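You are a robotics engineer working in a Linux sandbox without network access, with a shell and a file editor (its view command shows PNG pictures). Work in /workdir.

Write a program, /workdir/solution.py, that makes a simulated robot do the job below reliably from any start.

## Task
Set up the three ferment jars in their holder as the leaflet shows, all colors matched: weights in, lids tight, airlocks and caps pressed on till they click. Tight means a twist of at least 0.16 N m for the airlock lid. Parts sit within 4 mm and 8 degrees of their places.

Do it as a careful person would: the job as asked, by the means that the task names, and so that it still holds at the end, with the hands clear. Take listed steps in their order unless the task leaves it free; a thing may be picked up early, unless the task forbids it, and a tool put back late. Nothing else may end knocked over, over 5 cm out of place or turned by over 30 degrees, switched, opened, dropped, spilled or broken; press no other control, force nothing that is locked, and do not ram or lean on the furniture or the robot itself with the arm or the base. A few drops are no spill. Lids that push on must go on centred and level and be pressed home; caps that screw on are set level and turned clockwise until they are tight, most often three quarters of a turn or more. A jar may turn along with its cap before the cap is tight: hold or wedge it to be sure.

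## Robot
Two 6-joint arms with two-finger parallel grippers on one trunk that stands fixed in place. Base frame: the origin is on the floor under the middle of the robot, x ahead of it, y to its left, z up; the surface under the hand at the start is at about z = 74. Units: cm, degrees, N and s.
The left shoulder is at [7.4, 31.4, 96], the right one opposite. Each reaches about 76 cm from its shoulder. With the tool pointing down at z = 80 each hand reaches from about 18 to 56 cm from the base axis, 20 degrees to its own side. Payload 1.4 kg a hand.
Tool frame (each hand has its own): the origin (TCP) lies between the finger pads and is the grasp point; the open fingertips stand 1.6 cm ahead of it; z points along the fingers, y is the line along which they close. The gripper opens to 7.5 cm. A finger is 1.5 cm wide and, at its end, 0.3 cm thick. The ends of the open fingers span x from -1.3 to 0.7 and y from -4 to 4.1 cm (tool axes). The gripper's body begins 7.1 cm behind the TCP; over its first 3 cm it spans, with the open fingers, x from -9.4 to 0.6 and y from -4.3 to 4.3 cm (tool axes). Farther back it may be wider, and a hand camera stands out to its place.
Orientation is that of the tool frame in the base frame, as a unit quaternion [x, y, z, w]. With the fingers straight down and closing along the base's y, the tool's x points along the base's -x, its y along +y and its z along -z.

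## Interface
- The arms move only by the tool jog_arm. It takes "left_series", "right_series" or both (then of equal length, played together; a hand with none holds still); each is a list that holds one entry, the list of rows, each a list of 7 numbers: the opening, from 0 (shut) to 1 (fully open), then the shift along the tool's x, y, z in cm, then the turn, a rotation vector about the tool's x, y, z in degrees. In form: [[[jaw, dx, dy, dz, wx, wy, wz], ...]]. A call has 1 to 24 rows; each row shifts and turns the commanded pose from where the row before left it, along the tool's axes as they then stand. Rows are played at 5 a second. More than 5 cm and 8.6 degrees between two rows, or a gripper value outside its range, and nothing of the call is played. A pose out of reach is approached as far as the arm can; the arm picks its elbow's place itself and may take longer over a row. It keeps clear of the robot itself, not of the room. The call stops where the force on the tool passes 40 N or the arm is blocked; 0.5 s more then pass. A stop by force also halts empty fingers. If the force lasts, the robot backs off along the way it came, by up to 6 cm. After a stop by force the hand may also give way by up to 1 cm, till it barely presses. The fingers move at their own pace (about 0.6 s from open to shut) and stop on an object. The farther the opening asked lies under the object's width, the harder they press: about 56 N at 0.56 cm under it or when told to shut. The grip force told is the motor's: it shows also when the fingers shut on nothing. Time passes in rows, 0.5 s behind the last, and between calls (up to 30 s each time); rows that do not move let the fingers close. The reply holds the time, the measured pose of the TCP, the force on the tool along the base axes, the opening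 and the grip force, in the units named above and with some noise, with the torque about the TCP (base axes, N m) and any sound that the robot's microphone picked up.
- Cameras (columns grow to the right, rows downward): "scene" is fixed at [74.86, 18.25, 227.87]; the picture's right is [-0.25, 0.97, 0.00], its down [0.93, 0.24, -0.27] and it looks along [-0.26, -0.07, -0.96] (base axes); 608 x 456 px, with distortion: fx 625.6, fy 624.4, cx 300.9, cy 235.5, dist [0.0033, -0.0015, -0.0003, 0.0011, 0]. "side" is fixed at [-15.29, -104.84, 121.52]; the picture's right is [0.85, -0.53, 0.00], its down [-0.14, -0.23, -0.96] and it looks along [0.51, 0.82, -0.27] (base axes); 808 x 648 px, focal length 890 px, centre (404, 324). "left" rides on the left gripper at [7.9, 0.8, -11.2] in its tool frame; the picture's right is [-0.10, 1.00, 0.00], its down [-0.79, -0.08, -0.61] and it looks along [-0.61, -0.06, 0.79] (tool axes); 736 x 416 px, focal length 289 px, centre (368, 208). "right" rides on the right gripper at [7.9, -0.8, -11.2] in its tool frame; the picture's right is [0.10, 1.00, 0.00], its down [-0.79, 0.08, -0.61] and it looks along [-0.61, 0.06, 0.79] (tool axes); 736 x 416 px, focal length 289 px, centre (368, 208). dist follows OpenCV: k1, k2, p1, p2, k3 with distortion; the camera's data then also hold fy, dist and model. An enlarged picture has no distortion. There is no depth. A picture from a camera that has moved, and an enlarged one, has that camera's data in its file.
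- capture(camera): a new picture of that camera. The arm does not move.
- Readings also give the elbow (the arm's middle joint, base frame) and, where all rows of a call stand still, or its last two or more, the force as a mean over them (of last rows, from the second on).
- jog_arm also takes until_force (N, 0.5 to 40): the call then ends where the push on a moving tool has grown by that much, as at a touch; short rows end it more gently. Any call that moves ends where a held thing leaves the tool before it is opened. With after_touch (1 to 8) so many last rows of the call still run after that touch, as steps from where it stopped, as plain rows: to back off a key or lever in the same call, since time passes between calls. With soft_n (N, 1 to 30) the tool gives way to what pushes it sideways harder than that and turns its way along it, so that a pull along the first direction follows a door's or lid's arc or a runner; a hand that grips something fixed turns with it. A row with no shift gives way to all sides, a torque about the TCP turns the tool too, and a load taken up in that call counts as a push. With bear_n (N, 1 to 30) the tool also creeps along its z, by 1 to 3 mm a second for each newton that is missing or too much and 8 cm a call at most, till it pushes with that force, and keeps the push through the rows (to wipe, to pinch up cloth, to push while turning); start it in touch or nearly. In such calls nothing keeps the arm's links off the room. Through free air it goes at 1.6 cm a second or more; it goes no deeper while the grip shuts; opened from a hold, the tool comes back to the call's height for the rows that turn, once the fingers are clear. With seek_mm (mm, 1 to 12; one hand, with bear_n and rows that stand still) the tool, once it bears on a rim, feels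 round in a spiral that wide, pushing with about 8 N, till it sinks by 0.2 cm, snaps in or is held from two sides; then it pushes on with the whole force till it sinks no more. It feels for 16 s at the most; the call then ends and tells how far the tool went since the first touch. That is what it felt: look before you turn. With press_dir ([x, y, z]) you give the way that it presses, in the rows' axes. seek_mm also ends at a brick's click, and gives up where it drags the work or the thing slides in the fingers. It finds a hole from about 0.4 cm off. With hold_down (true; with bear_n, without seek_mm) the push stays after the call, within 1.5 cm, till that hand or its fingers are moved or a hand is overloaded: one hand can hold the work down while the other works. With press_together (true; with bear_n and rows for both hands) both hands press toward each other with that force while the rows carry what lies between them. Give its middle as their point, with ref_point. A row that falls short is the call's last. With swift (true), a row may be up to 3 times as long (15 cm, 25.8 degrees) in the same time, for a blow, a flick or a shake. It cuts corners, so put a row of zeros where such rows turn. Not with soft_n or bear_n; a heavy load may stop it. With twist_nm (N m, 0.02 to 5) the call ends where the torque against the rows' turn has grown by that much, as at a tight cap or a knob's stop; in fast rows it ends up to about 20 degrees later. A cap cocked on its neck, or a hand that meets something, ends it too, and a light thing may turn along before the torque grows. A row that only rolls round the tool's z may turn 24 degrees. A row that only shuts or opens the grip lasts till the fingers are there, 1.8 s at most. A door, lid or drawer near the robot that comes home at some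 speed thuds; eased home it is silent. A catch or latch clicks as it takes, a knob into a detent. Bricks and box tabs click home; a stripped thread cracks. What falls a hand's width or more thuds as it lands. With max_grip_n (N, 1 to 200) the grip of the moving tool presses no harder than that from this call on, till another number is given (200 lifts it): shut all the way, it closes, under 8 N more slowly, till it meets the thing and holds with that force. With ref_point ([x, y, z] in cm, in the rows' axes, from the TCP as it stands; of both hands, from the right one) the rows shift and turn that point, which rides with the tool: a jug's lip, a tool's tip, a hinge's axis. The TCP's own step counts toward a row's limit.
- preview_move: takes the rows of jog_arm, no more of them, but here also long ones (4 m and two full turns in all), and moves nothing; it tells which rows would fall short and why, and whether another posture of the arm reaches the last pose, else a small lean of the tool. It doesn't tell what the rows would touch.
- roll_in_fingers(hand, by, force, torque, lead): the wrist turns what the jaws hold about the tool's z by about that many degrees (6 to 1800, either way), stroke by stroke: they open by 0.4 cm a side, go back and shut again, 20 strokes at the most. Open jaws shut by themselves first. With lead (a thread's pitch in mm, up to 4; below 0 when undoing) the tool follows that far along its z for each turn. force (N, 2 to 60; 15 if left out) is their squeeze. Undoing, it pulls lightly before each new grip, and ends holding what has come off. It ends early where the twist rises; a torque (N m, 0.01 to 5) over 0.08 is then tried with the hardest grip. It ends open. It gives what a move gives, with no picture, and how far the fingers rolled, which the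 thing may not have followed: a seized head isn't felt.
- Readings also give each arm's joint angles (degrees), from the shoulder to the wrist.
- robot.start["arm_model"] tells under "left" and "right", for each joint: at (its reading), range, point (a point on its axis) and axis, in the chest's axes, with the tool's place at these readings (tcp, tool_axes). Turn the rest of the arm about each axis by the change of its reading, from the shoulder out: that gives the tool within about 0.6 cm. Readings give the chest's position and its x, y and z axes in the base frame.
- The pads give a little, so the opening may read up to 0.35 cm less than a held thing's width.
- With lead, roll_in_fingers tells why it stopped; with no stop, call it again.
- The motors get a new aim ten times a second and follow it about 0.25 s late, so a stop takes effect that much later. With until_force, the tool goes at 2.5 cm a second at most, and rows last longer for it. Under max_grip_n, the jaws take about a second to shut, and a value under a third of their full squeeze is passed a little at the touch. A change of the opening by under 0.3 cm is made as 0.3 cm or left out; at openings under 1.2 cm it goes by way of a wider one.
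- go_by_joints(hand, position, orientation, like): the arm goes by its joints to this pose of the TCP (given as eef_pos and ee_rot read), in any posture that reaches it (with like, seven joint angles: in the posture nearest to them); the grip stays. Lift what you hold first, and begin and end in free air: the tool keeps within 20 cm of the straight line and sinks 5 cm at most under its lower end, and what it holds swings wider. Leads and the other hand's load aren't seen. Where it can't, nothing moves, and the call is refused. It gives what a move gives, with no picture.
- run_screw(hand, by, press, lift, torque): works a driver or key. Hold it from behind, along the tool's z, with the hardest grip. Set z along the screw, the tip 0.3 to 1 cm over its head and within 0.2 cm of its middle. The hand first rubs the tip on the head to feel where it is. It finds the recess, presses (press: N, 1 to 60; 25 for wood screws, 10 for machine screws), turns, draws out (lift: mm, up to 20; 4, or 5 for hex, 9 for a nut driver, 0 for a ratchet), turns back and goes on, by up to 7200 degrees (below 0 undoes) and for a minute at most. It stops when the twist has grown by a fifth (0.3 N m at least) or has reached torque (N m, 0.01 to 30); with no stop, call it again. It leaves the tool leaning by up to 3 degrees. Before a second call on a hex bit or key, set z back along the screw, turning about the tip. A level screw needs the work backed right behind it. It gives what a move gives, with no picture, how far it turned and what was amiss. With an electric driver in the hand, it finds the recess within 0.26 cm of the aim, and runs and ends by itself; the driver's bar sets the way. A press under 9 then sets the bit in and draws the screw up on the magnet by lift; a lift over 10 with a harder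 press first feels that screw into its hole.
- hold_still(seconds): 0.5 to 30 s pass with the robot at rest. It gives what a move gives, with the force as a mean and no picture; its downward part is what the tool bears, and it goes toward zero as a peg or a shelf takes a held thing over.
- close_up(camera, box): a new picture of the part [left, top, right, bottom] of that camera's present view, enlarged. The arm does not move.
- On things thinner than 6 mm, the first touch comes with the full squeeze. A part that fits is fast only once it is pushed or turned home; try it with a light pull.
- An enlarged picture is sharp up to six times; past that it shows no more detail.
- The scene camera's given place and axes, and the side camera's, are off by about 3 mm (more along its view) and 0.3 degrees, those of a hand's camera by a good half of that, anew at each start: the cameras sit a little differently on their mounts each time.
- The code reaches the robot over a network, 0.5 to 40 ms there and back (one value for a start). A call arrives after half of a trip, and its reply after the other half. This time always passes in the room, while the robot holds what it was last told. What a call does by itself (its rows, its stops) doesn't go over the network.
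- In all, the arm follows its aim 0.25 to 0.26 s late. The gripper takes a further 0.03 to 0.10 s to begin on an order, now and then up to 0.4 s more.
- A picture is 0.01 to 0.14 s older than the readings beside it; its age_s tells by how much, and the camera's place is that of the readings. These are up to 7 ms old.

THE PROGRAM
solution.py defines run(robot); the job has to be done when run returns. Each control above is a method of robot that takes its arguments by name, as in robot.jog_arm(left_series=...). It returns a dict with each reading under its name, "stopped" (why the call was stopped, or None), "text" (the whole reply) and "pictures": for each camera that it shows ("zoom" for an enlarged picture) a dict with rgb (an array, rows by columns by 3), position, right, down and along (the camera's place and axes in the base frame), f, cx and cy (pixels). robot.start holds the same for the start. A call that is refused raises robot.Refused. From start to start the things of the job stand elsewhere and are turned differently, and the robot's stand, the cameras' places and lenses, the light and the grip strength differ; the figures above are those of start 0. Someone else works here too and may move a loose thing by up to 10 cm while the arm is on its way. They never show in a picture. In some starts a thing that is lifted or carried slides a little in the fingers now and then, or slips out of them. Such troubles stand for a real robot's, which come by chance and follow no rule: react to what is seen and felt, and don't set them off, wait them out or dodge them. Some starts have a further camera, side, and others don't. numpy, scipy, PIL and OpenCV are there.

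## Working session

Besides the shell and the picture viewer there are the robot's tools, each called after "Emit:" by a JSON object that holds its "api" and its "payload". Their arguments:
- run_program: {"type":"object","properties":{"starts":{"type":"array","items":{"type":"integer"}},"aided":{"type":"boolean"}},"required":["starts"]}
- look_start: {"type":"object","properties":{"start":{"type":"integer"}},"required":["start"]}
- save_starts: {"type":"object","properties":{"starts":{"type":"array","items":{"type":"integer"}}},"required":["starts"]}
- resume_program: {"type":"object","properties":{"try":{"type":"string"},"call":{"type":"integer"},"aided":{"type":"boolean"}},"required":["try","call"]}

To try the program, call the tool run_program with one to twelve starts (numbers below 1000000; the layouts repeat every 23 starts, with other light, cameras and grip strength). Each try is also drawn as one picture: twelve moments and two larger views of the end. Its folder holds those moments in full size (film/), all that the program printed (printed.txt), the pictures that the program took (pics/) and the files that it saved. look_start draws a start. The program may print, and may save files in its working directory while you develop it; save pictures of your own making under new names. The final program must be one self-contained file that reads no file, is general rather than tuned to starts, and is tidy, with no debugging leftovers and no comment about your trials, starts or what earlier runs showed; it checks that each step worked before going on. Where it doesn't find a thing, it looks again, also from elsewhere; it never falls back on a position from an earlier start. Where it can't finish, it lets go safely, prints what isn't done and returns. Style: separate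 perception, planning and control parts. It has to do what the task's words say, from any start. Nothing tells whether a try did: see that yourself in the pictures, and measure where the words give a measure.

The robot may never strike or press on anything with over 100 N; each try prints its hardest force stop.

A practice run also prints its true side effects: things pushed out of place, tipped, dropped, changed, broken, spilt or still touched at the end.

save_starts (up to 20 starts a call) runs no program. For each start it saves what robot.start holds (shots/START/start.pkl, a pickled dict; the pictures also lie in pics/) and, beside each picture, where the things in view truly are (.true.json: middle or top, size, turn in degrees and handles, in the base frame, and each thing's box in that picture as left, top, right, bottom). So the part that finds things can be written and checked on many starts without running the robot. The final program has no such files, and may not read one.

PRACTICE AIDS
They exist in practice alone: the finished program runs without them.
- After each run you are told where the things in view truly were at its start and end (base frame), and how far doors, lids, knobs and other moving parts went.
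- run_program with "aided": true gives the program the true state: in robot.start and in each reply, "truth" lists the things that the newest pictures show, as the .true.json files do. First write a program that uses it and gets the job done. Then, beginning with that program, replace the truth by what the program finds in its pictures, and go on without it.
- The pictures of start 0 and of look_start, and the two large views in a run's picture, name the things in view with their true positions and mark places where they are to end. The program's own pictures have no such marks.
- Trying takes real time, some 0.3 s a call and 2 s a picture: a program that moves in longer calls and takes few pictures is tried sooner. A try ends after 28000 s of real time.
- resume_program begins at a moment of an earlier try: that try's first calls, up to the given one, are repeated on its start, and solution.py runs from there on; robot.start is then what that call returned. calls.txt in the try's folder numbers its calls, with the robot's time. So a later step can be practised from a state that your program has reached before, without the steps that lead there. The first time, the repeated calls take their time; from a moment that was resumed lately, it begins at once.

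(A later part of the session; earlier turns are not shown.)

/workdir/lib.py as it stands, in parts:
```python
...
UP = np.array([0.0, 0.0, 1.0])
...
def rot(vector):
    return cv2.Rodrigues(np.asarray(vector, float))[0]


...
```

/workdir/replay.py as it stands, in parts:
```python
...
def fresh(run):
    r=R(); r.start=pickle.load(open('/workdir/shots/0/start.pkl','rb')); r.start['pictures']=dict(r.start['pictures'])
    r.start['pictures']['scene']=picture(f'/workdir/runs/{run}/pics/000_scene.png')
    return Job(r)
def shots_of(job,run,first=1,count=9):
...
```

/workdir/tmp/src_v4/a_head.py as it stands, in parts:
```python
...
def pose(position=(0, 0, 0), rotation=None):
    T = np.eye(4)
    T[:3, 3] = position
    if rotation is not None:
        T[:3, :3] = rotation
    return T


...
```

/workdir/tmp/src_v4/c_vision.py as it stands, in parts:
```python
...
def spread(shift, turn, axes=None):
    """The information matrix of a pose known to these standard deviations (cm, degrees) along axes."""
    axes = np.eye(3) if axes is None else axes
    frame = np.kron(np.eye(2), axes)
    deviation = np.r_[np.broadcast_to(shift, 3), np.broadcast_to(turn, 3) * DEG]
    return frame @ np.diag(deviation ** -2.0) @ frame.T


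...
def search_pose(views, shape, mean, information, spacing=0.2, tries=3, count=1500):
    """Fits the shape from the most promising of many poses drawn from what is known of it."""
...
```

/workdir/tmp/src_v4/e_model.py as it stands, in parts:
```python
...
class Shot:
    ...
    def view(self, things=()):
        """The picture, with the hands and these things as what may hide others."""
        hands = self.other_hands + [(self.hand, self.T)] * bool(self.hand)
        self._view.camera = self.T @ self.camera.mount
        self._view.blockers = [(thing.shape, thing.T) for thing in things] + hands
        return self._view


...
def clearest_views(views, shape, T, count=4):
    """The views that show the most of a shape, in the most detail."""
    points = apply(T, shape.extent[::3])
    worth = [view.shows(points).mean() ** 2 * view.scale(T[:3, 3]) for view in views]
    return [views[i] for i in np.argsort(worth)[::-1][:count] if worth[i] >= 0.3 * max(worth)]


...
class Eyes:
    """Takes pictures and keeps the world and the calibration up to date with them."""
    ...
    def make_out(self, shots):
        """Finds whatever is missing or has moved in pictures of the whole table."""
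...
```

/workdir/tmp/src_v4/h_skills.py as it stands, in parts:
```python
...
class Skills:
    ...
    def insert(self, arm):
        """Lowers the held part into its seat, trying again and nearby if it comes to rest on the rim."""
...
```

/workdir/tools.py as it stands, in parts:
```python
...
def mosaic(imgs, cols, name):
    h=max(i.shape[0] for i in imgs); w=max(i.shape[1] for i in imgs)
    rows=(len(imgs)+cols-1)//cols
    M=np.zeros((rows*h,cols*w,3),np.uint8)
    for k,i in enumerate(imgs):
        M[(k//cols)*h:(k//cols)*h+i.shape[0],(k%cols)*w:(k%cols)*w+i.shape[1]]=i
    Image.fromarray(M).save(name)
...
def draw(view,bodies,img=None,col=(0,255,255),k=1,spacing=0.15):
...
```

```bash
cd /workdir && cat src/h_skills.py; cat exp_full.py devkit.py ed.py use.sh
```

```text
# ======================================================================================
# Control: the skills of the hands
# ======================================================================================

SEARCH = ((0, 0), (0, 0), (0.15, 0), (-0.15, 0), (0, 0.15), (0, -0.15))     # where a part is tried, from its seat
TURNING_GRIP, PRESSING_GRIP = 40, 200
SNUG_TWIST, TIGHT_TWIST = 0.15, 0.25    # N m; the task asks for 0.16
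THREAD_LENGTH = 530 * DEG               # about the turn that takes a lid from its rest to its seat
SNAPPING = ('airlock', 'cap')
PUSHES = (13, 19, 25, 31)


def hand_for(arm, seat):
    """The hand's pose that brings the held part to a seat with the least turn."""
    part = arm.held
    R = rot(turn_between(part.T[:3, 2], seat[:3, 2])) @ part.T[:3, :3]
    if part.kind == 'jar':
        R = rot(seat[:3, 2] * wrap(heading(seat[:3, 0]) - heading(R[:, 0]), np.pi / 2)) @ R
    return pose(seat[:3, 3], R) @ inv(part.local)


def misfit(T, seat):
    """How far a part at T is beside a seat and above it, and how many degrees it leans."""
    offset = apply(inv(seat), T[:3, 3])
    return np.linalg.norm(offset[:2]), offset[2], angle_between(T[:3, 2], seat[:3, 2]) / DEG


class Skills:
    """Takes, carries and fits parts, and raises Trouble where a step's check fails."""

    def __init__(self, arms, world, eyes):
        self.arms, self.world, self.eyes = arms, world, eyes
        self.spotter = None     # the free arm, while it looks at a seat from the side

    # ---- getting about

    def other(self, arm):
        return self.arms[arm is self.arms[0]]

    def go(self, arm, goal):
        """Takes a hand, with what it holds, to a pose by a clear route."""
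        points = HAND_POINTS.at(max(arm.width, arm.opening))
        if arm.held:
            points = np.vstack([points, apply(arm.held.local, arm.held.shape.skin[::5])])
        route = plan_route(arm, self.other(arm), goal, points, self.world.known([arm.held]))
        if route is None:
            raise NoRoute(f'the {arm.name} arm has no clear route')
        arm.travel(route)

    def park(self, arm):
        goal = polar_pose(arm, *PARKING)
        if np.linalg.norm(goal[:3, 3] - arm.T[:3, 3]) > 4:
            self.go(arm, goal)

    def park_free_hands(self):
        self.spotter = None
        for arm in self.arms * 2:
            with contextlib.suppress(Trouble):
                if not arm.held:
                    self.park(arm)

    def make_room_for(self, arm):
        self.spotter = None
        self.park(self.other(arm))

    def post_spotter(self, arm, part):
        """Has the free hand look at a part's seat from the side, if it can get to such a place."""
        if self.spotter is None:
            spotter, below = self.other(arm), self.world.below(part)
            radius = min(part.shape.radius, below.shape.radius)
            points = np.vstack([outline(SPECS[part.kind].travel + z, radius, count=8) for z in (-4 * (part.kind != 'jar'), -1, 0, 1)])
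            spotter.opening = spotter.OPEN
            for goal in plan_lookouts(spotter, arm, apply(self.world.seat(part), points), self.world.known([part, below])):
                with contextlib.suppress(Trouble):
                    self.go(spotter, goal)
                    self.eyes.watch(spotter)
                    self.spotter = spotter
                    return

    # ---- taking and letting go

    def take_hold(self, arm, part, grip, goal, squeeze):
        """Looks at a part from close by, and shuts the fingers on it near this pose of the hand. Gives that pose."""
        part.tried.add(grip)
        self.make_room_for(arm)
        arm.opening = widest_opening(goal, grip.width, self.world.known([part]))
        self.go(arm, standoff(arm, goal))
        thought = apply(part.T, part.shape.middle)
        if not self.eyes.watch(arm) and part.seated:
            raise Trouble('the holder has moved')
        if part.local is None or np.linalg.norm(apply(part.T, part.shape.middle) - thought) > 1.5:
            raise Trouble(f'the {part} has moved')
        fit = self.eyes.inspect(arm, part)
        if fit.score < 0.33:
            part.lose()
            raise Trouble(f'the {part} is not where it was')
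        part.T = fit.T
        things, poses = self.world.known([part]), part.T @ grip.offsets
        turns = np.array([np.linalg.norm(difference(T, goal)[3:]) for T in poses])
        goal = best_pose(arm, poses[turns <= (turns.min() if part.seated else 25 * DEG)], grip.width + 1.2, things, 1.5)[1]
        if goal is None:
            raise Trouble(f'the {part} needs another grasp')
        arm.opening = widest_opening(goal, grip.width, things)
        stop = shifted(goal, min(2.2, (arm.T[:3, 3] - goal[:3, 3]) @ way_out(goal)) * way_out(goal))
        arm.line(stop, 0.9)
        arm.settle(stop, apply(stop, PINCH), 0.15, 0.4, 1.0, 1)
        arm.line(goal, 0.9)
        goal = self.centre_fingers(arm, part, goal)
        self.shut(arm, part, grip, squeeze)
        return goal

    def centre_fingers(self, arm, part, goal):
        """Nudges the open fingers till a picture shows them round the part as meant. Gives the hand's pose for that."""
        for _ in range(3):
            arm.settle(goal, apply(goal, PINCH), 0.15, 0.2, 1.0, 3)
            fit = self.eyes.inspect(arm, part)
            if fit.score > 0.33:
                pinch = apply(goal, PINCH)
                goal = shifted(goal, apply(fit.T @ inv(part.T), pinch) - pinch)
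                part.T = fit.T
            miss = np.linalg.norm(apply(goal, PINCH) - apply(arm.T, PINCH))
            if miss < 0.35:
                break
        if miss > 0.6:
            self.back_off(arm)
            raise Trouble(f'the fingers stay {miss:.1f} cm from their place on the {part}')
        return goal

    def shut(self, arm, part, grip, squeeze):
        arm.set_opening(0, squeeze)
        if abs(arm.width - grip.width) > 0.55:
            raise Trouble(f'the fingers closed to {arm.width:.1f} cm on the {part}')
        part.attach(arm)
        part.local[1, 3] -= apply(part.local, grip.height * UP)[1]
        arm.held, arm.grip = part, grip

    def pick(self, arm, part, grip):
        spec = SPECS[part.kind]
        self.take_hold(arm, part, grip, best_grasp(arm, grip, part.T, self.world.known([part]))[1], spec.squeeze)
        arm.bear(spec.weight, 1)
        arm.line(shifted(arm.T, 2.3 * UP), 0.8)
        self.check_hold(arm)

    def check_hold(self, arm):
        if not arm.holds():
            raise Trouble(f'the {arm.held} has left the hand')

    def open_hand(self, arm, opening):
        arm.bear(0.0)
        if arm.held:
            arm.held.attach(self.world.holder if arm.held.seated else None)
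            arm.held = None
        arm.set_opening(min(opening, arm.OPEN))

    def release(self, arm):
        """Opens the fingers where they are and draws the hand back."""
        self.open_hand(arm, arm.width + 1.3)
        self.back_off(arm)

    def back_off(self, arm):
        arm.line(standoff(arm, arm.T), 1.0)

    def lower(self, arm, goal):
        """Lowers the held part till it rests. Gives how far above the goal that is."""
        arm.line(shifted(goal, -0.5 * UP), 0.45, free=False)
        arm.bear(-1.5, 1)
        return arm.T[2, 3] - goal[2, 3]

    def remeasure(self, arm, shots, slide):
        self.check_hold(arm)
        fit = self.eyes.measure_held(shots, arm, slide)
        if fit.score < 0.3:
            fit = max(fit, self.eyes.measure_held(shots, arm, 0.8), key=lambda fit: fit.merit)
        arm.held.T = fit.T

    def set_down(self, arm, spot):
        """Puts the held part on the table."""
        part = arm.held
        self.make_room_for(arm)
        goal = best_pose(arm, spot @ spins(part.kind) @ inv(part.local), arm.grip.width + 1.2, self.world.known([part]), 2.5)[1]
        if goal is None:
            raise Trouble(f'the {part} cannot be set down there')
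        self.go(arm, shifted(goal, 1.5 * UP))
        self.eyes.watch(arm)
        self.remeasure(arm, [self.eyes.shoot(arm, apply(part.T, 1.2 * part.shape.corners))], 0.3)
        self.lower(arm, hand_for(arm, spot))
        self.release(arm)
        part.T = self.eyes.inspect(arm, part).T

    # ---- bringing a part into its seat

    def line_up(self, arm, slide):
        """Measures the held part and the thing below it in the same pictures. Gives the part's seat."""
        shots, seat = self.eyes.view_seat(arm.held, arm, self.spotter)
        self.remeasure(arm, shots, slide)
        return seat

    def hover(self, arm, seat, nudge):
        """Brings the held part to just above the rim, nudged aside by that much. Gives the seat as seen from there."""
        part, spec = arm.held, SPECS[arm.held.kind]
        for _ in range(3):
            goal = shifted(hand_for(arm, seat), nudge + spec.travel * UP)
            if goal[2, 3] > arm.T[2, 3] - 1.2:
                arm.line(shifted(arm.T, (goal[2, 3] - arm.T[2, 3] + 1.6) * UP), 0.6, load=spec.weight)
            arm.line(shifted(goal, UP), 0.6)
            arm.descend(shifted(goal, 0.4 * UP), part.T[:3, 3])
            seat = self.line_up(arm, 0.12)
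            aside, height, lean = misfit(part.T, shifted(seat, nudge))
            if aside < spec.leeway and height > spec.travel + 0.1 and lean < 2.5:
                break
        return seat

    def insert(self, arm):
        """Lowers the held part into its seat, trying again and nearby if it comes to rest on the rim."""
        part, spec = arm.held, SPECS[arm.held.kind]
        self.make_room_for(arm)
        offsets = spins(part.kind) @ inv(part.local)
        _, goal, drop = best_release(arm, part.kind, offsets, arm.grip.width, self.world.seat(part), self.world.known([part]))
        if goal is None:
            raise BadHold(f'the {part} cannot be fitted as it is held')
        self.go(arm, shifted(goal, (spec.travel + 1.6 - drop) * UP))
        if not self.eyes.watch(arm):
            raise Trouble('the holder has moved')
        self.post_spotter(arm, part)
        seat = self.line_up(arm, 0.3)
        for x, y in SEARCH:
            seat = self.hover(arm, seat, (x, y, 0))
            goal = shifted(hand_for(arm, seat), (x, y, 0))
            arm.descend(shifted(goal, (spec.travel - 0.3) * UP), part.T[:3, 3])
            clicks = arm.clicks
            height = self.lower(arm, shifted(goal, (drop + spec.rest) * UP)) + drop + spec.rest
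            part.engaged = part.kind in SNAPPING and arm.clicks > clicks
            part.seated = part.engaged or height < spec.travel - 0.35
            if not part.engaged and (spec.rest or not part.seated):
                seat = self.line_up(arm, 0.25)
                aside, height, lean = misfit(part.T, seat)
                part.seated = aside < 0.3 and height < (spec.rest + spec.travel) / 2 and lean < 5
            if part.seated:
                return
        raise BadHold(f'the {part} does not go in')

    def confirm(self, arm, part, fastened):
        """Looks from two sides at a part that has been let go at its seat, and notes how it sits."""
        spec = SPECS[part.kind]
        self.world.put_in_seat(part, fastened)
        part.fitted = False
        self.eyes.watch(arm)
        self.post_spotter(arm, part)
        shots, seat = self.eyes.view_seat(part, arm, self.spotter)
        part.attach(None)
        part.T = shifted(seat, UP * (0 if fastened else spec.rest))
        fit = self.eyes.measure(shots, part, pose_doubt(part, part.T, 0.25, 0.4, 4, 3))
        aside, height, lean = misfit(fit.T, seat)
        if fit.score < 0.2:
            part.lose()
            raise Trouble(f'the {part} does not show in its place')
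        astray = aside > 0.45 or height > spec.rest + 0.4 or lean > 7
        if astray and not part.engaged:
            part.T, part.seated = fit.T, False
            raise Trouble(f'the {part} is {aside:.1f} cm beside its seat, {height:.1f} above it and leans by {lean:.0f} degrees')
        self.world.put_in_seat(part, fastened and (part.kind in SNAPPING or height < 0.35 and not astray))

    # ---- fastening

    def press(self, arm):
        """Presses the held part down, harder and harder. Tells if it has clicked."""
        part, clicks = arm.held, arm.clicks
        with contextlib.suppress(Stopped):
            arm.set_opening(0, PRESSING_GRIP)
            for force in np.unique(np.minimum(PUSHES, arm.hardest_push(arm.T))):
                if arm.clicks == clicks and not part.engaged:
                    arm.push(force)
        part.engaged |= arm.clicks > clicks
        return part.engaged

    def twist(self, arm, centre, arc, step, torque):
        """Turns the held lid clockwise till the twist has grown by torque. Gives the turn, and if that ended it."""
        start, stiff = arm.T, False
        arm.bear(-3.0)
        poses = np.array([turned(start, -angle * UP, centre) for angle in np.linspace(0, arc, int(arc / step - 0.01) + 2)[1:]])
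        try:
            arm.follow(arm.joints_for(poses), free=False, twist_nm=torque)
        except Stopped as stop:
            if 'torque' not in str(stop):
                raise
            stiff = True
        return wrap(difference(start, arm.T)[5] - arc / 2) + arc / 2, stiff

    def screw(self, arm, start, arc):
        """Turns the held lid stroke by stroke, each that long from the hand's pose start. Tells if it came tight.

        Once the twist has grown, slow and harder strokes test it; the more of them, the earlier that was.
        """
        lid, grip = arm.held, arm.grip
        centre, total, stalls = lid.T[:3, 3], 0.0, 0
        for _ in range(int(2 * THREAD_LENGTH / arc) + 6):
            stroke = (min(arc, 40 * DEG), 2 * DEG, TIGHT_TWIST) if stalls else (arc, 7.5 * DEG, SNUG_TWIST)
            turn, stiff = self.twist(arm, centre, *stroke)
            total, stalls = total + turn, (stalls + 1) * stiff
            lid.engaged |= total > np.pi
            if stalls >= (2 if total > 0.9 * THREAD_LENGTH else 4) and turn < 20 * DEG:
                return True
            self.open_hand(arm, 7.3)
            goal = shifted(start, -min(total / THREAD_LENGTH, 1) * SPECS['lid'].rest * UP)
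            angles = np.linspace(max(turn, 0), 0, int(abs(turn) / (7.5 * DEG)) + 2)[1:]
            arm.follow(arm.joints_for(np.array([turned(goal, -angle * UP, centre) for angle in angles])))
            arm.settle(goal, apply(arm.T, PINCH), 0.2, 0.3, 2.0, 3)
            self.shut(arm, lid, grip, TURNING_GRIP)
        return False

    def fasten(self, part):
        """Screws or presses a seated part home, from a new hold where need be, lets go and checks it."""
        arm = part.base if part.base in self.arms else None
        if arm and part.kind == 'lid':
            self.release(arm)
            self.world.put_in_seat(part, False)
            arm = None
        if arm is None:
            plan, squeeze = (plan_turn, TURNING_GRIP) if part.kind == 'lid' else (plan_press, SPECS[part.kind].squeeze)
            hold = plan(self.arms, part, self.world.known([part]))
            if hold.arm is None:
                part.tried.clear()
                raise Trouble(f'no hand can get hold of the {part}')
            arm = hold.arm
            start = self.take_hold(arm, part, hold.grip, hold.T, squeeze)
        fastened = self.screw(arm, start, hold.arc) if part.kind == 'lid' else not SPECS[part.kind].rest or self.press(arm)
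        self.release(arm)
        self.confirm(arm, part, fastened)
        if not part.fitted:
            raise Trouble(f'the {part} is not yet home')

    # ---- after trouble

    def withdraw(self, arm):
        """Gets a hand clear of its work. It keeps what it carries."""
        if arm.held and arm.held.seated:
            self.world.put_in_seat(arm.held, False)
        elif arm.held and not arm.holds():
            arm.held.lose()
            arm.held = None
        if arm.held and not arm.held.seated:
            goal = shifted(arm.T, 2 * UP)
            if np.isfinite(arm.strain(goal)):
                arm.line(goal, 0.8, load=SPECS[arm.held.kind].weight)
        else:
            self.release(arm)

    def look_in_seat(self, part):
        """Looks whether a part that has gone astray has fallen into its seat."""
        above = Thing(part.kind, T=shifted(self.world.seat(part), (SPECS[part.kind].travel + 1) * UP))
        hold = plan_press(self.arms, above, self.world.known())
        if hold.arm is not None:
            self.make_room_for(hold.arm)
            hold.arm.opening = min(hold.grip.width + 1.2, hold.arm.OPEN)
            self.go(hold.arm, standoff(hold.arm, hold.T))
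            self.confirm(hold.arm, part, part.engaged if part.kind in SNAPPING else part.kind != 'lid')

    def put_away(self, arm):
        """Sets the held part down on the nearest free spot, if there is one."""
        spot = plan_set_down(arm, self.world.known([arm.held]))
        if spot is not None:
            self.set_down(arm, spot)
from devkit import *
NAMES={'jar':'ferment jar','weight':'pickling weight','lid':'airlock lid','airlock':'airlock','cap':'airlock cap','holder':'jar holder'}
def tru(thing,T=None):
    at=apply(thing.T if T is None else T,thing.shape.middle)
    c=[t for _,ts in reversed(G.get('recent',[])) for t in ts if t['name']==NAMES[thing.kind] or (thing.kind=='jar' and t['name'].endswith('ferment jar'))]
    return min(c,key=lambda t:round(np.linalg.norm(np.array(t['centre'])-at))) if c else None
def versus(w,part,seat):
    d=apply(part.T,part.shape.middle)-apply(seat,part.shape.middle)
    s='est %s lean %.1f'%(d,angle_between(part.T[:3,2],seat[:3,2])/DEG)
    b=w.below(part); p,q=tru(part),tru(b)
    if p and q:
        B=pose(np.array(q['centre'])-b.shape.middle,rot(UP*heading(b.T[:3,0])))
        if b.kind=='holder': B[:3,:3]=rot(UP*(heading(b.T[:3,0])+wrap(q['yaw']*DEG-heading(b.T[:3,0]),np.pi/2)))
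        s+=' TRUE %s tilt %s/%s'%(np.array(p['centre'])-apply(w.seat(part,B),part.shape.middle),p['tilt'],q['tilt'])
    return s
def err(part):
    p=tru(part) if part.local is not None else None
    return 'est-true %s tilt %.0f/%s'%(apply(part.T,part.shape.middle)-p['centre'],angle_between(part.T[:3,2],UP)/DEG,p['tilt']) if p else ''
traced(Skills,'lower',lambda s,r,arm,goal:'h=%.2f lateral %s F %s'%(r,(arm.T[:2,3]-goal[:2,3]),arm.force))
traced(Skills,'shut',lambda s,r,arm,part,grip,sq:'%s w %.2f grip %s %s'%(part,arm.width,arm.reply[arm.name+'_grip_force'],err(part)))
def cf(s,r,arm,part,goal):
    return '%s shift %s miss %s turn %.1f q %s'%(part,apply(r,PINCH)-apply(goal,PINCH),apply(arm.T,PINCH)-apply(r,PINCH),np.linalg.norm(difference(r,arm.T)[3:])/DEG,np.round(arm.q/DEG))
traced(Skills,'centre_fingers',cf)
traced(Skills,'line_up',lambda s,r,arm,slide:versus(s.world,arm.held,r))
traced(Skills,'twist',lambda s,r,arm,c,arc,step,tq:'%.0f of %.0f stiff %s tq %s F %s w %.2f'%(r[0]/DEG,arc/DEG,r[1],arm.torque,arm.force,arm.width))
traced(Arm,'push',lambda s,r,f:'%.0f clicks %d F %s w %.2f at %s'%(f,s.clicks,s.force,s.width,s.T[:3,3]))
traced(Skills,'post_spotter',lambda s,r,arm,part:s.spotter and s.spotter.name)
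_mis=lib.misfit
def misfit_(T,seat):
    r=_mis(T,seat); f=sys._getframe(1)
    if f.f_code.co_name=='confirm':
        part=f.f_locals['part']; old=part.T; part.T=T; log('   confirm',part,versus(f.f_locals['self'].world,part,seat)); part.T=old
    return r
lib.misfit=misfit_
def announce(cls,name,show):
    f=getattr(cls,name)
    def g(self,*a,**k):
        log(show(self,*a,**k)); return f(self,*a,**k)
    setattr(cls,name,g)
announce(Skills,'take_hold',lambda s,arm,part,grip,goal,sq:'HOLD %s %s h%.1f t%.0f at %s'%(part,arm.name,grip.height,grip.tilt,part.T[:3,3]))
announce(Skills,'set_down',lambda s,arm,spot:'SETDOWN %s'%spot[:3,3])
announce(Job,'survey',lambda s,p:'SURVEY missing %s'%[str(t) for t in s.world.missing()][:4])
_fit=Job.fit
def fit_(self,part):
    G['on']=True; checkpoint(self,str(part)); _fit(self,part)
Job.fit=fit_
def pr(*a): log('PRINT',*a); print(*a)
lib.print=pr
def run(robot):
    job,resumed=begin(robot)
    try: job.work()
    except Trouble as t: pr('Giving up',t)
    except Exception: log(traceback.format_exc()); raise
    finally: job.finish()
"""Dev harness: logging of looks, checkpoints, truth."""
import sys, os, pickle, json, time, traceback
sys.path.insert(0,'/workdir')
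import lib
from lib import *
np.set_printoptions(precision=2,suppress=True,linewidth=200)
G=dict(robot=None,calls=0,truth={},n=0,clock=0.0,reply=None,all=[])
LOG=open('dev.txt','a',buffering=1) if os.path.basename(os.getcwd())[0].isdigit() else sys.stdout
def log(*a): print('[%d %.0fs]'%(G['calls'],G['clock']),*a,file=LOG)
class Proxy:
    def __getattr__(self,name):
        if name.startswith('__'): raise AttributeError(name)
        f=getattr(G['robot'],name)
        if not callable(f) or isinstance(f,type): return f
        def call(**k):
            r=f(**k); G['calls']+=1; G['clock']=r.get('clock',G['clock']); G['reply']=r
            if r.get('truth'):
                G['last']=r['truth']; G['recent']=[x for x in G.get('recent',[]) if x[0]>=G['calls']-1]+[(G['calls'],r['truth'])]
            odd={x:str(r[x])[:110] for x in r if r[x] is not None and not x.startswith(('left_','right_','chest')) and x not in ('text','clock','pictures','truth','taken') and 'joints allow' not in x and 'head pan' not in x and 'times; it' not in x}
            if odd: log('ODD',name,odd)
            return r
        return call
def sname(sh):
    for k,v in SHAPES.items():
        if v is sh: return k
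    return float(2*np.abs(sh.hulls[0].points[:,1]).min())
_search=lib.search_pose
def search(views,shape,mean,information,*a,**k):
    fit=_search(views,shape,mean,information,*a,**k)
    caller=sys._getframe(1).f_code.co_name
    if caller=='measure' or (caller=='calibrate' and G.get('on')):
        tag=sys._getframe(2).f_code.co_name; G['n']+=1
        members=[(sname(s),T) for s,T in shape.members] if isinstance(shape,Group) else [(sname(shape),np.eye(4))]
        pickle.dump(dict(n=G['n'],call=G['calls'],tag=tag,views=[dict(png=cv2.imencode('.jpg',v.rgb,[cv2.IMWRITE_JPEG_QUALITY,97])[1],focal=v.focal,centre=v.centre,camera=v.camera,blockers=[(sname(s),T) for s,T in v.blockers]) for v in views],
            members=members,mean=mean,information=information,T=fit.T,score=fit.score,truth=G.get('last')),open('looks.pkl','ab'))
        d=difference(fit.T,mean); mid=SHAPES[members[0][0]].middle
        log('   look',G['n'],tag,members[0][0],'x%d'%len(views),'score %.2f len %.0f surp %.1f'%(fit.score,fit.length,fit.surprise),apply(fit.T,mid)-apply(mean,mid),np.round(d[3:]/DEG,1))
    return fit
lib.search_pose=search
def traced(cls,name,show=None):
    f=getattr(cls,name)
    def g(self,*a,**k):
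        r=f(self,*a,**k)
        log('  ',name,show(self,r,*a,**k) if show else r); return r
    setattr(cls,name,g)
def checkpoint(job,name):
    pickle.dump((job,G['calls']),open(f'ck_{G["calls"]}.pkl','wb')); log('CHECKPOINT',name)
def begin(robot):
    G['robot']=robot
    if robot.start.get('clock',1)>0:
        import glob
        cfg=json.load(open('/workdir/resume.json')); s=os.getcwd().split('start')[-1]
        job,G['calls']=pickle.load(open(cfg[s],'rb')); G['on']=True
        return job,True
    return Job(Proxy()),False

def true(name,near):
    c=[t for t in G.get('last') or [] if name==t['name'] or (name=='jar' and 'ferment jar' in t['name'])]
    if not c: return None
    t=min(c,key=lambda t:np.linalg.norm(np.array(t['centre'][:2])-near[:2]))
    return '%s yaw %s tilt %s z %s'%(t['centre'],t['yaw'],t['tilt'],t['foot_top_z'])
START=int(os.getcwd().split('start')[-1]) if 'start' in os.getcwd() else -1
def sub(path,old,new):
    path='/workdir/src/'+{'a':'a_head','b':'b_shapes','c':'c_vision','d':'d_detect','e':'e_model','p':'f_plan','t':'f_tasks','g':'g_control','h':'h_skills','j':'i_job'}[path]+'.py'
    s=open(path).read(); assert s.count(old)==1,(path,old,s.count(old)); open(path,'w').write(s.replace(old,new))
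#!/bin/sh
printf "import sys; sys.path.insert(0,'/workdir')\nfrom $1 import run\n" > /workdir/solution.py
```

```bash
cd /workdir && cat replay.py tmp/r3.py tmp/r4.py; ls runs | tail -30; ls shots | head -50; cat tmp/base_survey.txt | head -60
```

```text
"""Offline replay of a survey from a run's pictures."""
import sys; sys.path.insert(0,'/workdir')
import glob, json, pickle, os, time
import lib
from lib import *
from PIL import Image
np.set_printoptions(precision=2,suppress=True,linewidth=200)
def picture(f):
    d={k:(np.array(v) if isinstance(v,list) else v) for k,v in json.load(open(f[:-4]+'.json')).items()}
    d['rgb']=np.array(Image.open(f).convert('RGB')); return d
class R: pass
def fresh(run):
    r=R(); r.start=pickle.load(open('/workdir/shots/0/start.pkl','rb')); r.start['pictures']=dict(r.start['pictures'])
    r.start['pictures']['scene']=picture(f'/workdir/runs/{run}/pics/000_scene.png')
    return Job(r)
def shots_of(job,run,first=1,count=9):
    fs=[f for f in sorted(glob.glob(f'/workdir/runs/{run}/pics/*.png'),key=lambda f:int(os.path.basename(f).split('_')[0])) if int(os.path.basename(f).split('_')[0])>=first][:count]
    shots=[]
    for f in fs:
        p=picture(f)
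        for a in job.arms: a.q=a.joints_for(polar_pose(a,*PARKING)); a.width=0.5
        if 'zoom' in f: cam=job.eyes.scene
        else:
            cam=job.arms['right' in f]; cam.q=cam.chain.inverse(View(p).camera@inv(cam.mount))
        shots.append(Shot(cam,p,job.arms))
    return shots
"""Survey regression: errors of all parts against the truth of the layout."""
import sys; sys.path.insert(0,'/workdir')
from replay import *
from showlook import looks
NAMES={'jar':'ferment jar','weight':'pickling weight','lid':'airlock lid','airlock':'airlock','cap':'airlock cap'}
from tools import truth
for run in sys.argv[1:]:
    t0=time.time(); s=int(run.split('start')[1])
    job=fresh(run); shots=shots_of(job,run); job.eyes.make_out(shots)
    tr=truth(s%23); out=[]; errs=[]
    for kind,parts in job.world.parts.items():
        for p in parts:
            if p.local is None: out.append(f'MISSING {p}'); continue
            at=apply(p.T,p.shape.middle)
            c=[t for t in tr if t['name']==NAMES[kind] or kind=='jar' and t['name'].endswith('ferment jar')]
            t=min(c,key=lambda t:np.linalg.norm(np.array(t['centre'])-at)); errs.append((p,at-t['centre'],angle_between(p.T[:3,2],UP)/DEG-t['tilt']))
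    mean=np.median([e[1] for e in errs],axis=0)
    out+=['%s %s %.0f'%(p,e-mean,d) for p,e,d in errs if np.linalg.norm(e-mean)>0.7 or abs(d)>5]
    print(run[4:],[str(t) for t in job.world.missing()],out,'%.0fs'%(time.time()-t0),flush=True)
import sys; sys.path.insert(0,'/workdir')
from replay import *
from tools import draw, mosaic
run=sys.argv[1]
job=fresh(run); shots=shots_of(job,run); job.eyes.make_out(shots); w=job.world
pickle.dump((job,shots),open(f'/workdir/tmp/sv_{run}.pkl','wb'))
sights=job.eyes.sights(shots)
for p in w.parts['airlock']:
    known=w.known([p])
    for s in sights: s.account_for(known)
    for x,y in STANDS:
        T=w.trays[0].T@pose((x,y,STAND_SEAT))
        (sc,T2),=match_paints(sights,p,[T],T[:3,3]+3*UP,0.3)
        views=clearest_views([s.shot.view(known) for s in sights],p.shape,T2)
        fit=search_pose(views,p.shape,T2,pose_doubt(p,T2,0.35,0.15,3,7),0.3,1,400)
        print(p,(x,y),'paint %.2f edge %.2f'%(sc,fit.merit),[round(match_paints([s],p,[T],T[:3,3]+3*UP,0.3)[0][0],2) for s in sights])
ims=[]
for s in sights:
    v=s.shot.view(); P=w.trays[0].T@pose((8,0,4)); c=v.project(P[:3,3]); r=int(15*v.scale(P[:3,3]))
    img=draw(v,[(SHAPES['airlock'],w.trays[0].T@pose((x,y,STAND_SEAT))) for x,y in STANDS],k=3,spacing=0.25)
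    M=np.array([[480/(6*r),0,240-c[0]*3*480/(6*r)],[0,480/(6*r),200-c[1]*3*480/(6*r)]])
    if 0<c[0]<v.size[0] and 0<c[1]<v.size[1]: ims.append(cv2.warpAffine(img,M,(480,400),flags=cv2.INTER_AREA))
mosaic(ims,4,f'/workdir/tmp/{sys.argv[2]}.png')
020_start24
020_start25
020_start32
021_start100
021_start101
021_start102
021_start103
021_start104
021_start105
021_start106
021_start107
021_start108
021_start109
022_start0
022_start100
022_start102
022_start105
023_start100
024_start103
024_start110
024_start111
024_start112
024_start113
024_start114
024_start115
024_start116
024_start117
024_start118
024_start119
024_start120
0
1
10
11
12
13
14
15
16
17
18
19
2
20
21
22
3
4
5
6
7
8
9
start100 [] ['orange lid [-0.09  0.05 -0.15] 5'] 35s
start101 [] [] 26s
start102 [] ['purple jar [-0.01  0.   -0.02] 5', 'orange jar [-0.02 -0.29 -0.04] -5', 'green lid [-0.04  0.14  0.13] 6'] 23s
start103 [] ['purple lid [0.   0.01 0.22] 7'] 26s
start104 [] ['purple lid [-0.    0.02  0.14] 7'] 28s
start105 [] ['weight [ 0.02 -0.09  0.19] 6'] 26s
start106 [] [] 31s
start107 [] [] 26s
start108 [] ['green lid [-0.01  0.11  0.16] 6', 'purple lid [0.   0.   0.14] 7', 'orange lid [0.02 0.04 0.21] 6'] 24s
start109 [] ['green lid [-0.07  0.11  0.07] 6'] 28s
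start103 [] ['purple lid [0.   0.01 0.25] 6'] 32s
start110 [] ['green lid [-0.05  0.04  0.07] 6', 'purple lid [-0.07  0.14  0.06] 6'] 24s
start111 [] ['green lid [0.   0.04 0.1 ] 5', 'purple lid [0.01 0.03 0.1 ] 6', 'purple airlock [ 0.07 -0.    0.  ] -6'] 25s
start112 [] ['orange lid [0.05 0.15 0.31] 5', 'purple airlock [-2.71 -5.87  3.29] -87'] 25s
start113 [] ['purple cap [-0.11 -0.04 -0.3 ] 14'] 30s
start114 [] ['weight [ 0.29 -0.15  0.1 ] 7', 'weight [-19.15  16.86  -0.68] 2', 'green lid [-0.16  0.1   0.24] 6'] 25s
start115 [] ['purple lid [-0.03  0.02 -0.02] 6', 'orange lid [0.   0.1  0.13] 6'] 26s
start116 ['purple airlock'] ['MISSING purple airlock'] 27s
start117 [] [] 25s
start118 ['weight', 'green airlock', 'purple airlock', 'orange airlock'] ['MISSING weight', 'MISSING green airlock', 'MISSING purple airlock', 'MISSING orange airlock'] 31s
start119 [] ['purple lid [0.   0.1  0.08] 5'] 22s
start120 [] [] 22s
```

```bash
cd /workdir && cat tmp/fake.py; cat showlook.py; cat L; ls runs/024_start119 | head -40
```

```text
"""Dry run on a kinematic stand-in with perfect perception: finds crashes in the control flow."""
import sys,pickle; sys.path.insert(0,'/workdir')
import lib
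from lib import *
start=pickle.load(open('/workdir/shots/0/start.pkl','rb'))
class Fake:
    def __init__(s): s.start=start; s.job=None; s.n=0; s.tw=0; s.rows=0; s.calls=0; s.pics=0
    def reply(s,**k):
        r=dict(start); r.update(stopped=None,heard=None); r.update(k)
        for a in s.job.arms:
            q=a.aim-a.give(UP*a.load)
            q=q-np.clip(q-a.motors,-0.8*a.FRICTION+a.PLAY,0.8*a.FRICTION-a.PLAY)
            if k.get('stopped'): q=a.motors
            T=a.chain.forward(q); j=np.zeros(7); j[a.chain.real]=q/DEG
            r[a.name+'_joint angles']=j; r[a.name+'_eef_pos']=T[:3,3]; r[a.name+'_ee_rot']=Rotation.from_matrix(T[:3,:3]).as_quat()
            w=a.opening
            if w==0:
                f=sys._getframe(2)
                while f and 'grip' not in f.f_locals: f=f.f_back
                w=(f.f_locals['grip'] if f else a.grip).width
            r[a.name+'_width']=w
        return r
    def jog_arm(s,**k):
        s.calls+=1
        for n in('left','right'):
            for row in k.get(n+'_series',[[]])[0]:
                s.rows+=1; assert np.isfinite(row).all() and np.linalg.norm(row[1:4])<5 and np.linalg.norm(row[4:])<8.6,row
        if 'twist_nm' in k:
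            s.tw+=1
            if s.tw%8 in(5,6,7,0): return s.reply(stopped='the torque grew')
        return s.reply(heard='snap' if sys._getframe(2).f_code.co_name=='push' else None)
    def capture(s,camera,box=None):
        s.pics+=1; p=dict(start['pictures'][camera])
        for a in s.job.arms:
            if a.name==camera:
                C=a.chain.forward(a.motors)@a.mount; p.update(position=C[:3,3],right=C[:3,0],down=C[:3,1],along=C[:3,2])
        return dict(pictures={camera:p,'zoom':p})
    close_up=capture
lib.search_pose=lambda views,shape,mean,*a,**k: Fit(mean,np.eye(6),.6,50,0)
Eyes.forget_moved=lambda s,x: []
_pr=lib.plan_route
def pr(arm,other,goal,points,things):
    r=_pr(arm,other,goal,points,things)
    if r is None:
        f=sys._getframe(2); print('  NOROUTE',arm.name,f.f_code.co_name,f.f_locals.get('part'),np.round(arm.q/DEG),np.round(arm.joints_for(goal)/DEG))
    return r
_ps=Skills.post_spotter
def ps(self,arm,part):
    _ps(self,arm,part)
    if not self.spotter: print('  NOSPOTTER',part)
Skills.post_spotter=ps
lib.plan_route=pr
_pt=lib.plan_turn
def pt(*a):
    h=_pt(*a); print('  turn',h.arm.name,h.grip.tilt,round(h.arc/DEG),'J3 %.0f'%(h.arm.joints_for(h.T)[2]/DEG),end=';'); return h
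lib.plan_turn=pt
import time
for s in sys.argv[1:]:
    t0=time.time()
    R=Fake(); job=R.job=Job(R)
    def mk(shots):
        for t,P in zip(job.world.things,pickle.load(open(f'/workdir/tmp/world{s}.pkl','rb'))):
            if t.local is None: t.T=P
    job.eyes.make_out=mk
    def lower(arm,goal,f=job.skills.lower): f(arm,goal); arm.line(goal); return 0
    job.skills.lower=lower
    try: job.work()
    except Trouble as t: print('give up',t)
    job.finish(); print(s,R.calls,'calls',R.rows,'rows',R.pics,'pics','sim %.0f s'%(R.calls*.5+R.rows*.2),'cpu %.0f'%(time.time()-t0),flush=True)
import sys; sys.path.insert(0,'/workdir')
from tools import *
from lib import *
np.set_printoptions(precision=2,suppress=True,linewidth=200)
def looks(run):
    import glob
    f=open(glob.glob(f'/workdir/runs/{run}/looks.pkl')[0],'rb'); out={}
    while True:
        try: r=pickle.load(f); out[r['n']]=r
        except (EOFError,pickle.UnpicklingError): return out
def shape_of(k): return SHAPES[k] if isinstance(k,str) else gripper_shape(k)
def view_of(r,k=0):
    r=r['views'][k] if 'views' in r else r
    v=View(dict(rgb=cv2.imdecode(r['png'],1),f=r['focal'][0],cx=r['centre'][0]+.5,cy=r['centre'][1]+.5),r['camera'],[(shape_of(k),T) for k,T in r['blockers']]); return v
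def body_of(r):
    g=Group([]); g.members=[(SHAPES[k],T) for k,T in r['members']]; return g
def overlay(L,ns,raw=False,k=0):
    img=None
    for n,c in zip(ns,((0,255,255),(255,255,0),(255,0,255))):
        r=L[n]; v=view_of(r,min(k,len(r.get('views',[0]))-1)); img=v.rgb.copy() if img is None else img
        if not raw: img=draw(v,[(body_of(r),r['T'])],img,c,spacing=max(0.06,3/v.scale(r['T'][:3,3])))
    cv2.putText(img,'%s %s'%(ns,r['tag']),(4,16),0,.5,(255,255,255),1); return img
if __name__=='__main__':
    L=looks(sys.argv[1]); ims=[overlay(L,[int(x) for x in a.rstrip('rs').split('+')],'r' in a,int('s' in a)) for a in sys.argv[2:]]
    mosaic(ims,2,'/workdir/tmp/a.png')
#!/bin/sh
# L run from to [grep -v pattern]
sed -E "s/[\"'](left|right) joints allow[^]]*\]',? ?//g; s/'head pan, tilt': '[^']*',? ?//; s/'[0-9.]+ times;[^']*': '',? ?//; s/'taken': '',? ?//" /workdir/runs/$1/dev.txt | grep -Ev "ODD [a-z_]+ \{\}" | awk -v a=${2:-0} -v b=${3:-99999} '{n=substr($1,2)+0; if(n>=a&&n<=b)print}' | grep -Ev "${4:-XXXX}" | sed -E 's/ +/ /g; s/\[ /[/g; s/ \]/]/g' | cut -c1-190
calls.txt
ck_18.pkl
ck_60.pkl
dev.txt
film
film.png
looks.pkl
pics
printed.txt
solution.py
```

```bash
cd /workdir && cat > tmp/r5.py <<'E'
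import sys; sys.path.insert(0,'/workdir')
from replay import *
from tools import draw, mosaic
_t=Eyes.tell_trays_apart
def tt(self,sights):
    places=[t.T for t in self.world.trays]
    for (i,tray),(j,place) in itertools.product(enumerate(self.world.trays),enumerate(places)):
        for k in range(4):
            T=place@pose(rotation=rot(UP*k*np.pi/2))
            allv=[s.shot.view() for s in sights]
            views=clearest_views(allv,tray.shape,place,3)
            print(tray,j,place[:2,3],k,[(allv.index(v),round(search_pose([v],tray.shape,T,spread((1,1,.4),(1,1,2)),.6,1,500).score,2)) for v in views])
    _t(self,sights); print([t.T[:2,3] for t in self.world.trays])
    global S; S=sights; raise StopIteration
Eyes.tell_trays_apart=tt
run=sys.argv[1]
job=fresh(run); shots=shots_of(job,run)
try: job.eyes.make_out(shots)
except StopIteration: pass
mosaic([draw(s.shot.view(),[(t.shape,t.T) for t in job.world.boards],spacing=0.4) for s in S],3,'/workdir/tmp/a.png')
E
python tmp/r5.py 024_start118; sed -n 1,60p tools.py
```

```text
parts tray 0 [ 50.3 -26.3] 0 [(0, np.float64(0.4)), (1, np.float64(0.38)), (5, np.float64(0.56))]
parts tray 0 [ 50.3 -26.3] 1 [(0, np.float64(0.19)), (1, np.float64(0.21)), (5, np.float64(0.38))]
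parts tray 0 [ 50.3 -26.3] 2 [(0, np.float64(0.38)), (1, np.float64(0.36)), (5, np.float64(0.51))]
parts tray 0 [ 50.3 -26.3] 3 [(0, np.float64(0.22)), (1, np.float64(0.23)), (5, np.float64(0.38))]
parts tray 1 [48.2 33.2] 0 [(2, np.float64(0.34)), (1, np.float64(0.37)), (8, np.float64(0.38))]
parts tray 1 [48.2 33.2] 1 [(2, np.float64(0.18)), (1, np.float64(0.21)), (8, np.float64(0.43))]
parts tray 1 [48.2 33.2] 2 [(2, np.float64(0.32)), (1, np.float64(0.34)), (8, np.float64(0.33))]
parts tray 1 [48.2 33.2] 3 [(2, np.float64(0.14)), (1, np.float64(0.14)), (8, np.float64(0.4))]
jar tray 0 [ 50.3 -26.3] 0 [(0, np.float64(0.54)), (1, np.float64(0.57)), (5, np.float64(0.45))]
jar tray 0 [ 50.3 -26.3] 1 [(0, np.float64(0.31)), (1, np.float64(0.31)), (5, np.float64(0.39))]
jar tray 0 [ 50.3 -26.3] 2 [(0, np.float64(0.54)), (1, np.float64(0.57)), (5, np.float64(0.45))]
jar tray 0 [ 50.3 -26.3] 3 [(0, np.float64(0.31)), (1, np.float64(0.31)), (5, np.float64(0.38))]
jar tray 1 [48.2 33.2] 0 [(2, np.float64(0.41)), (1, np.float64(0.44)), (8, np.float64(0.38))]
jar tray 1 [48.2 33.2] 1 [(2, np.float64(0.19)), (1, np.float64(0.2)), (8, np.float64(0.48))]
jar tray 1 [48.2 33.2] 2 [(2, np.float64(0.41)), (1, np.float64(0.44)), (8, np.float64(0.38))]
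jar tray 1 [48.2 33.2] 3 [(2, np.float64(0.19)), (1, np.float64(0.2)), (8, np.float64(0.43))]
[array([48.2, 33.2]), array([ 50.3, -26.3])]
import pickle, json, numpy as np, cv2
from PIL import Image
def load(s): return pickle.load(open(f'/workdir/shots/{s}/start.pkl','rb'))
def truth(s):
    import glob
    out={}
    for f in glob.glob(f'/workdir/shots/{s}/pics/*.true.json'):
        for t in json.load(open(f))['things']:
            out[(t['name'],tuple(t['centre']))]=t
    return list(out.values())
def mosaic(imgs, cols, name):
    h=max(i.shape[0] for i in imgs); w=max(i.shape[1] for i in imgs)
    rows=(len(imgs)+cols-1)//cols
    M=np.zeros((rows*h,cols*w,3),np.uint8)
    for k,i in enumerate(imgs):
        M[(k//cols)*h:(k//cols)*h+i.shape[0],(k%cols)*w:(k%cols)*w+i.shape[1]]=i
    Image.fromarray(M).save(name)
def rectify(pic,X,half,ppc=60,ex=None,ey=None,grid=1.0):
    """view of a plane through X (default: vertical, facing the camera) with a cm grid"""
    X=np.array(X,float)
    if ex is None:
        d=X-pic['position']; ex=np.cross(d,[0,0,1]); ex/=np.linalg.norm(ex); ey=np.array([0,0,-1.])
    a=np.arange(-half[0]*ppc,half[0]*ppc)/ppc; b=np.arange(-half[1]*ppc,half[1]*ppc)/ppc
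    P=X+a[None,:,None]*ex+b[:,None,None]*ey-pic['position']; z=P@pic['along']
    u=pic['f']*(P@pic['right'])/z+pic['cx']; v=pic['f']*(P@pic['down'])/z+pic['cy']
    im=cv2.remap(pic['rgb'],u.astype('f4'),v.astype('f4'),cv2.INTER_CUBIC)
    if grid:
        for i in np.arange(-int(half[0]/grid),int(half[0]/grid)+1)*grid:
            for j in np.arange(-int(half[1]/grid),int(half[1]/grid)+1)*grid:
                cv2.circle(im,(int((i+half[0])*ppc),int((j+half[1])*ppc)),2 if i==0 or j==0 else 1,(0,255,255),-1)
    return im
def draw(view,bodies,img=None,col=(0,255,255),k=1,spacing=0.15):
    import lib
    if img is None: img=cv2.resize(view.rgb,None,fx=k,fy=k,interpolation=cv2.INTER_CUBIC)
    for sh,T in bodies:
        _,px,_,w=lib.seen_edges(view,sh,T,spacing)
        for p in px:
            x,y=np.round((p+.5)*k-.5).astype(int)
            if 0<=y<img.shape[0] and 0<=x<img.shape[1]: img[y,x]=col
    return img
def tpose(t):
    import lib
    R=lib.rot([0,0,np.radians(t['yaw'])]); return lib.pose(np.array(t['centre'])-[0,0,t['size'][2]/2],R)
```

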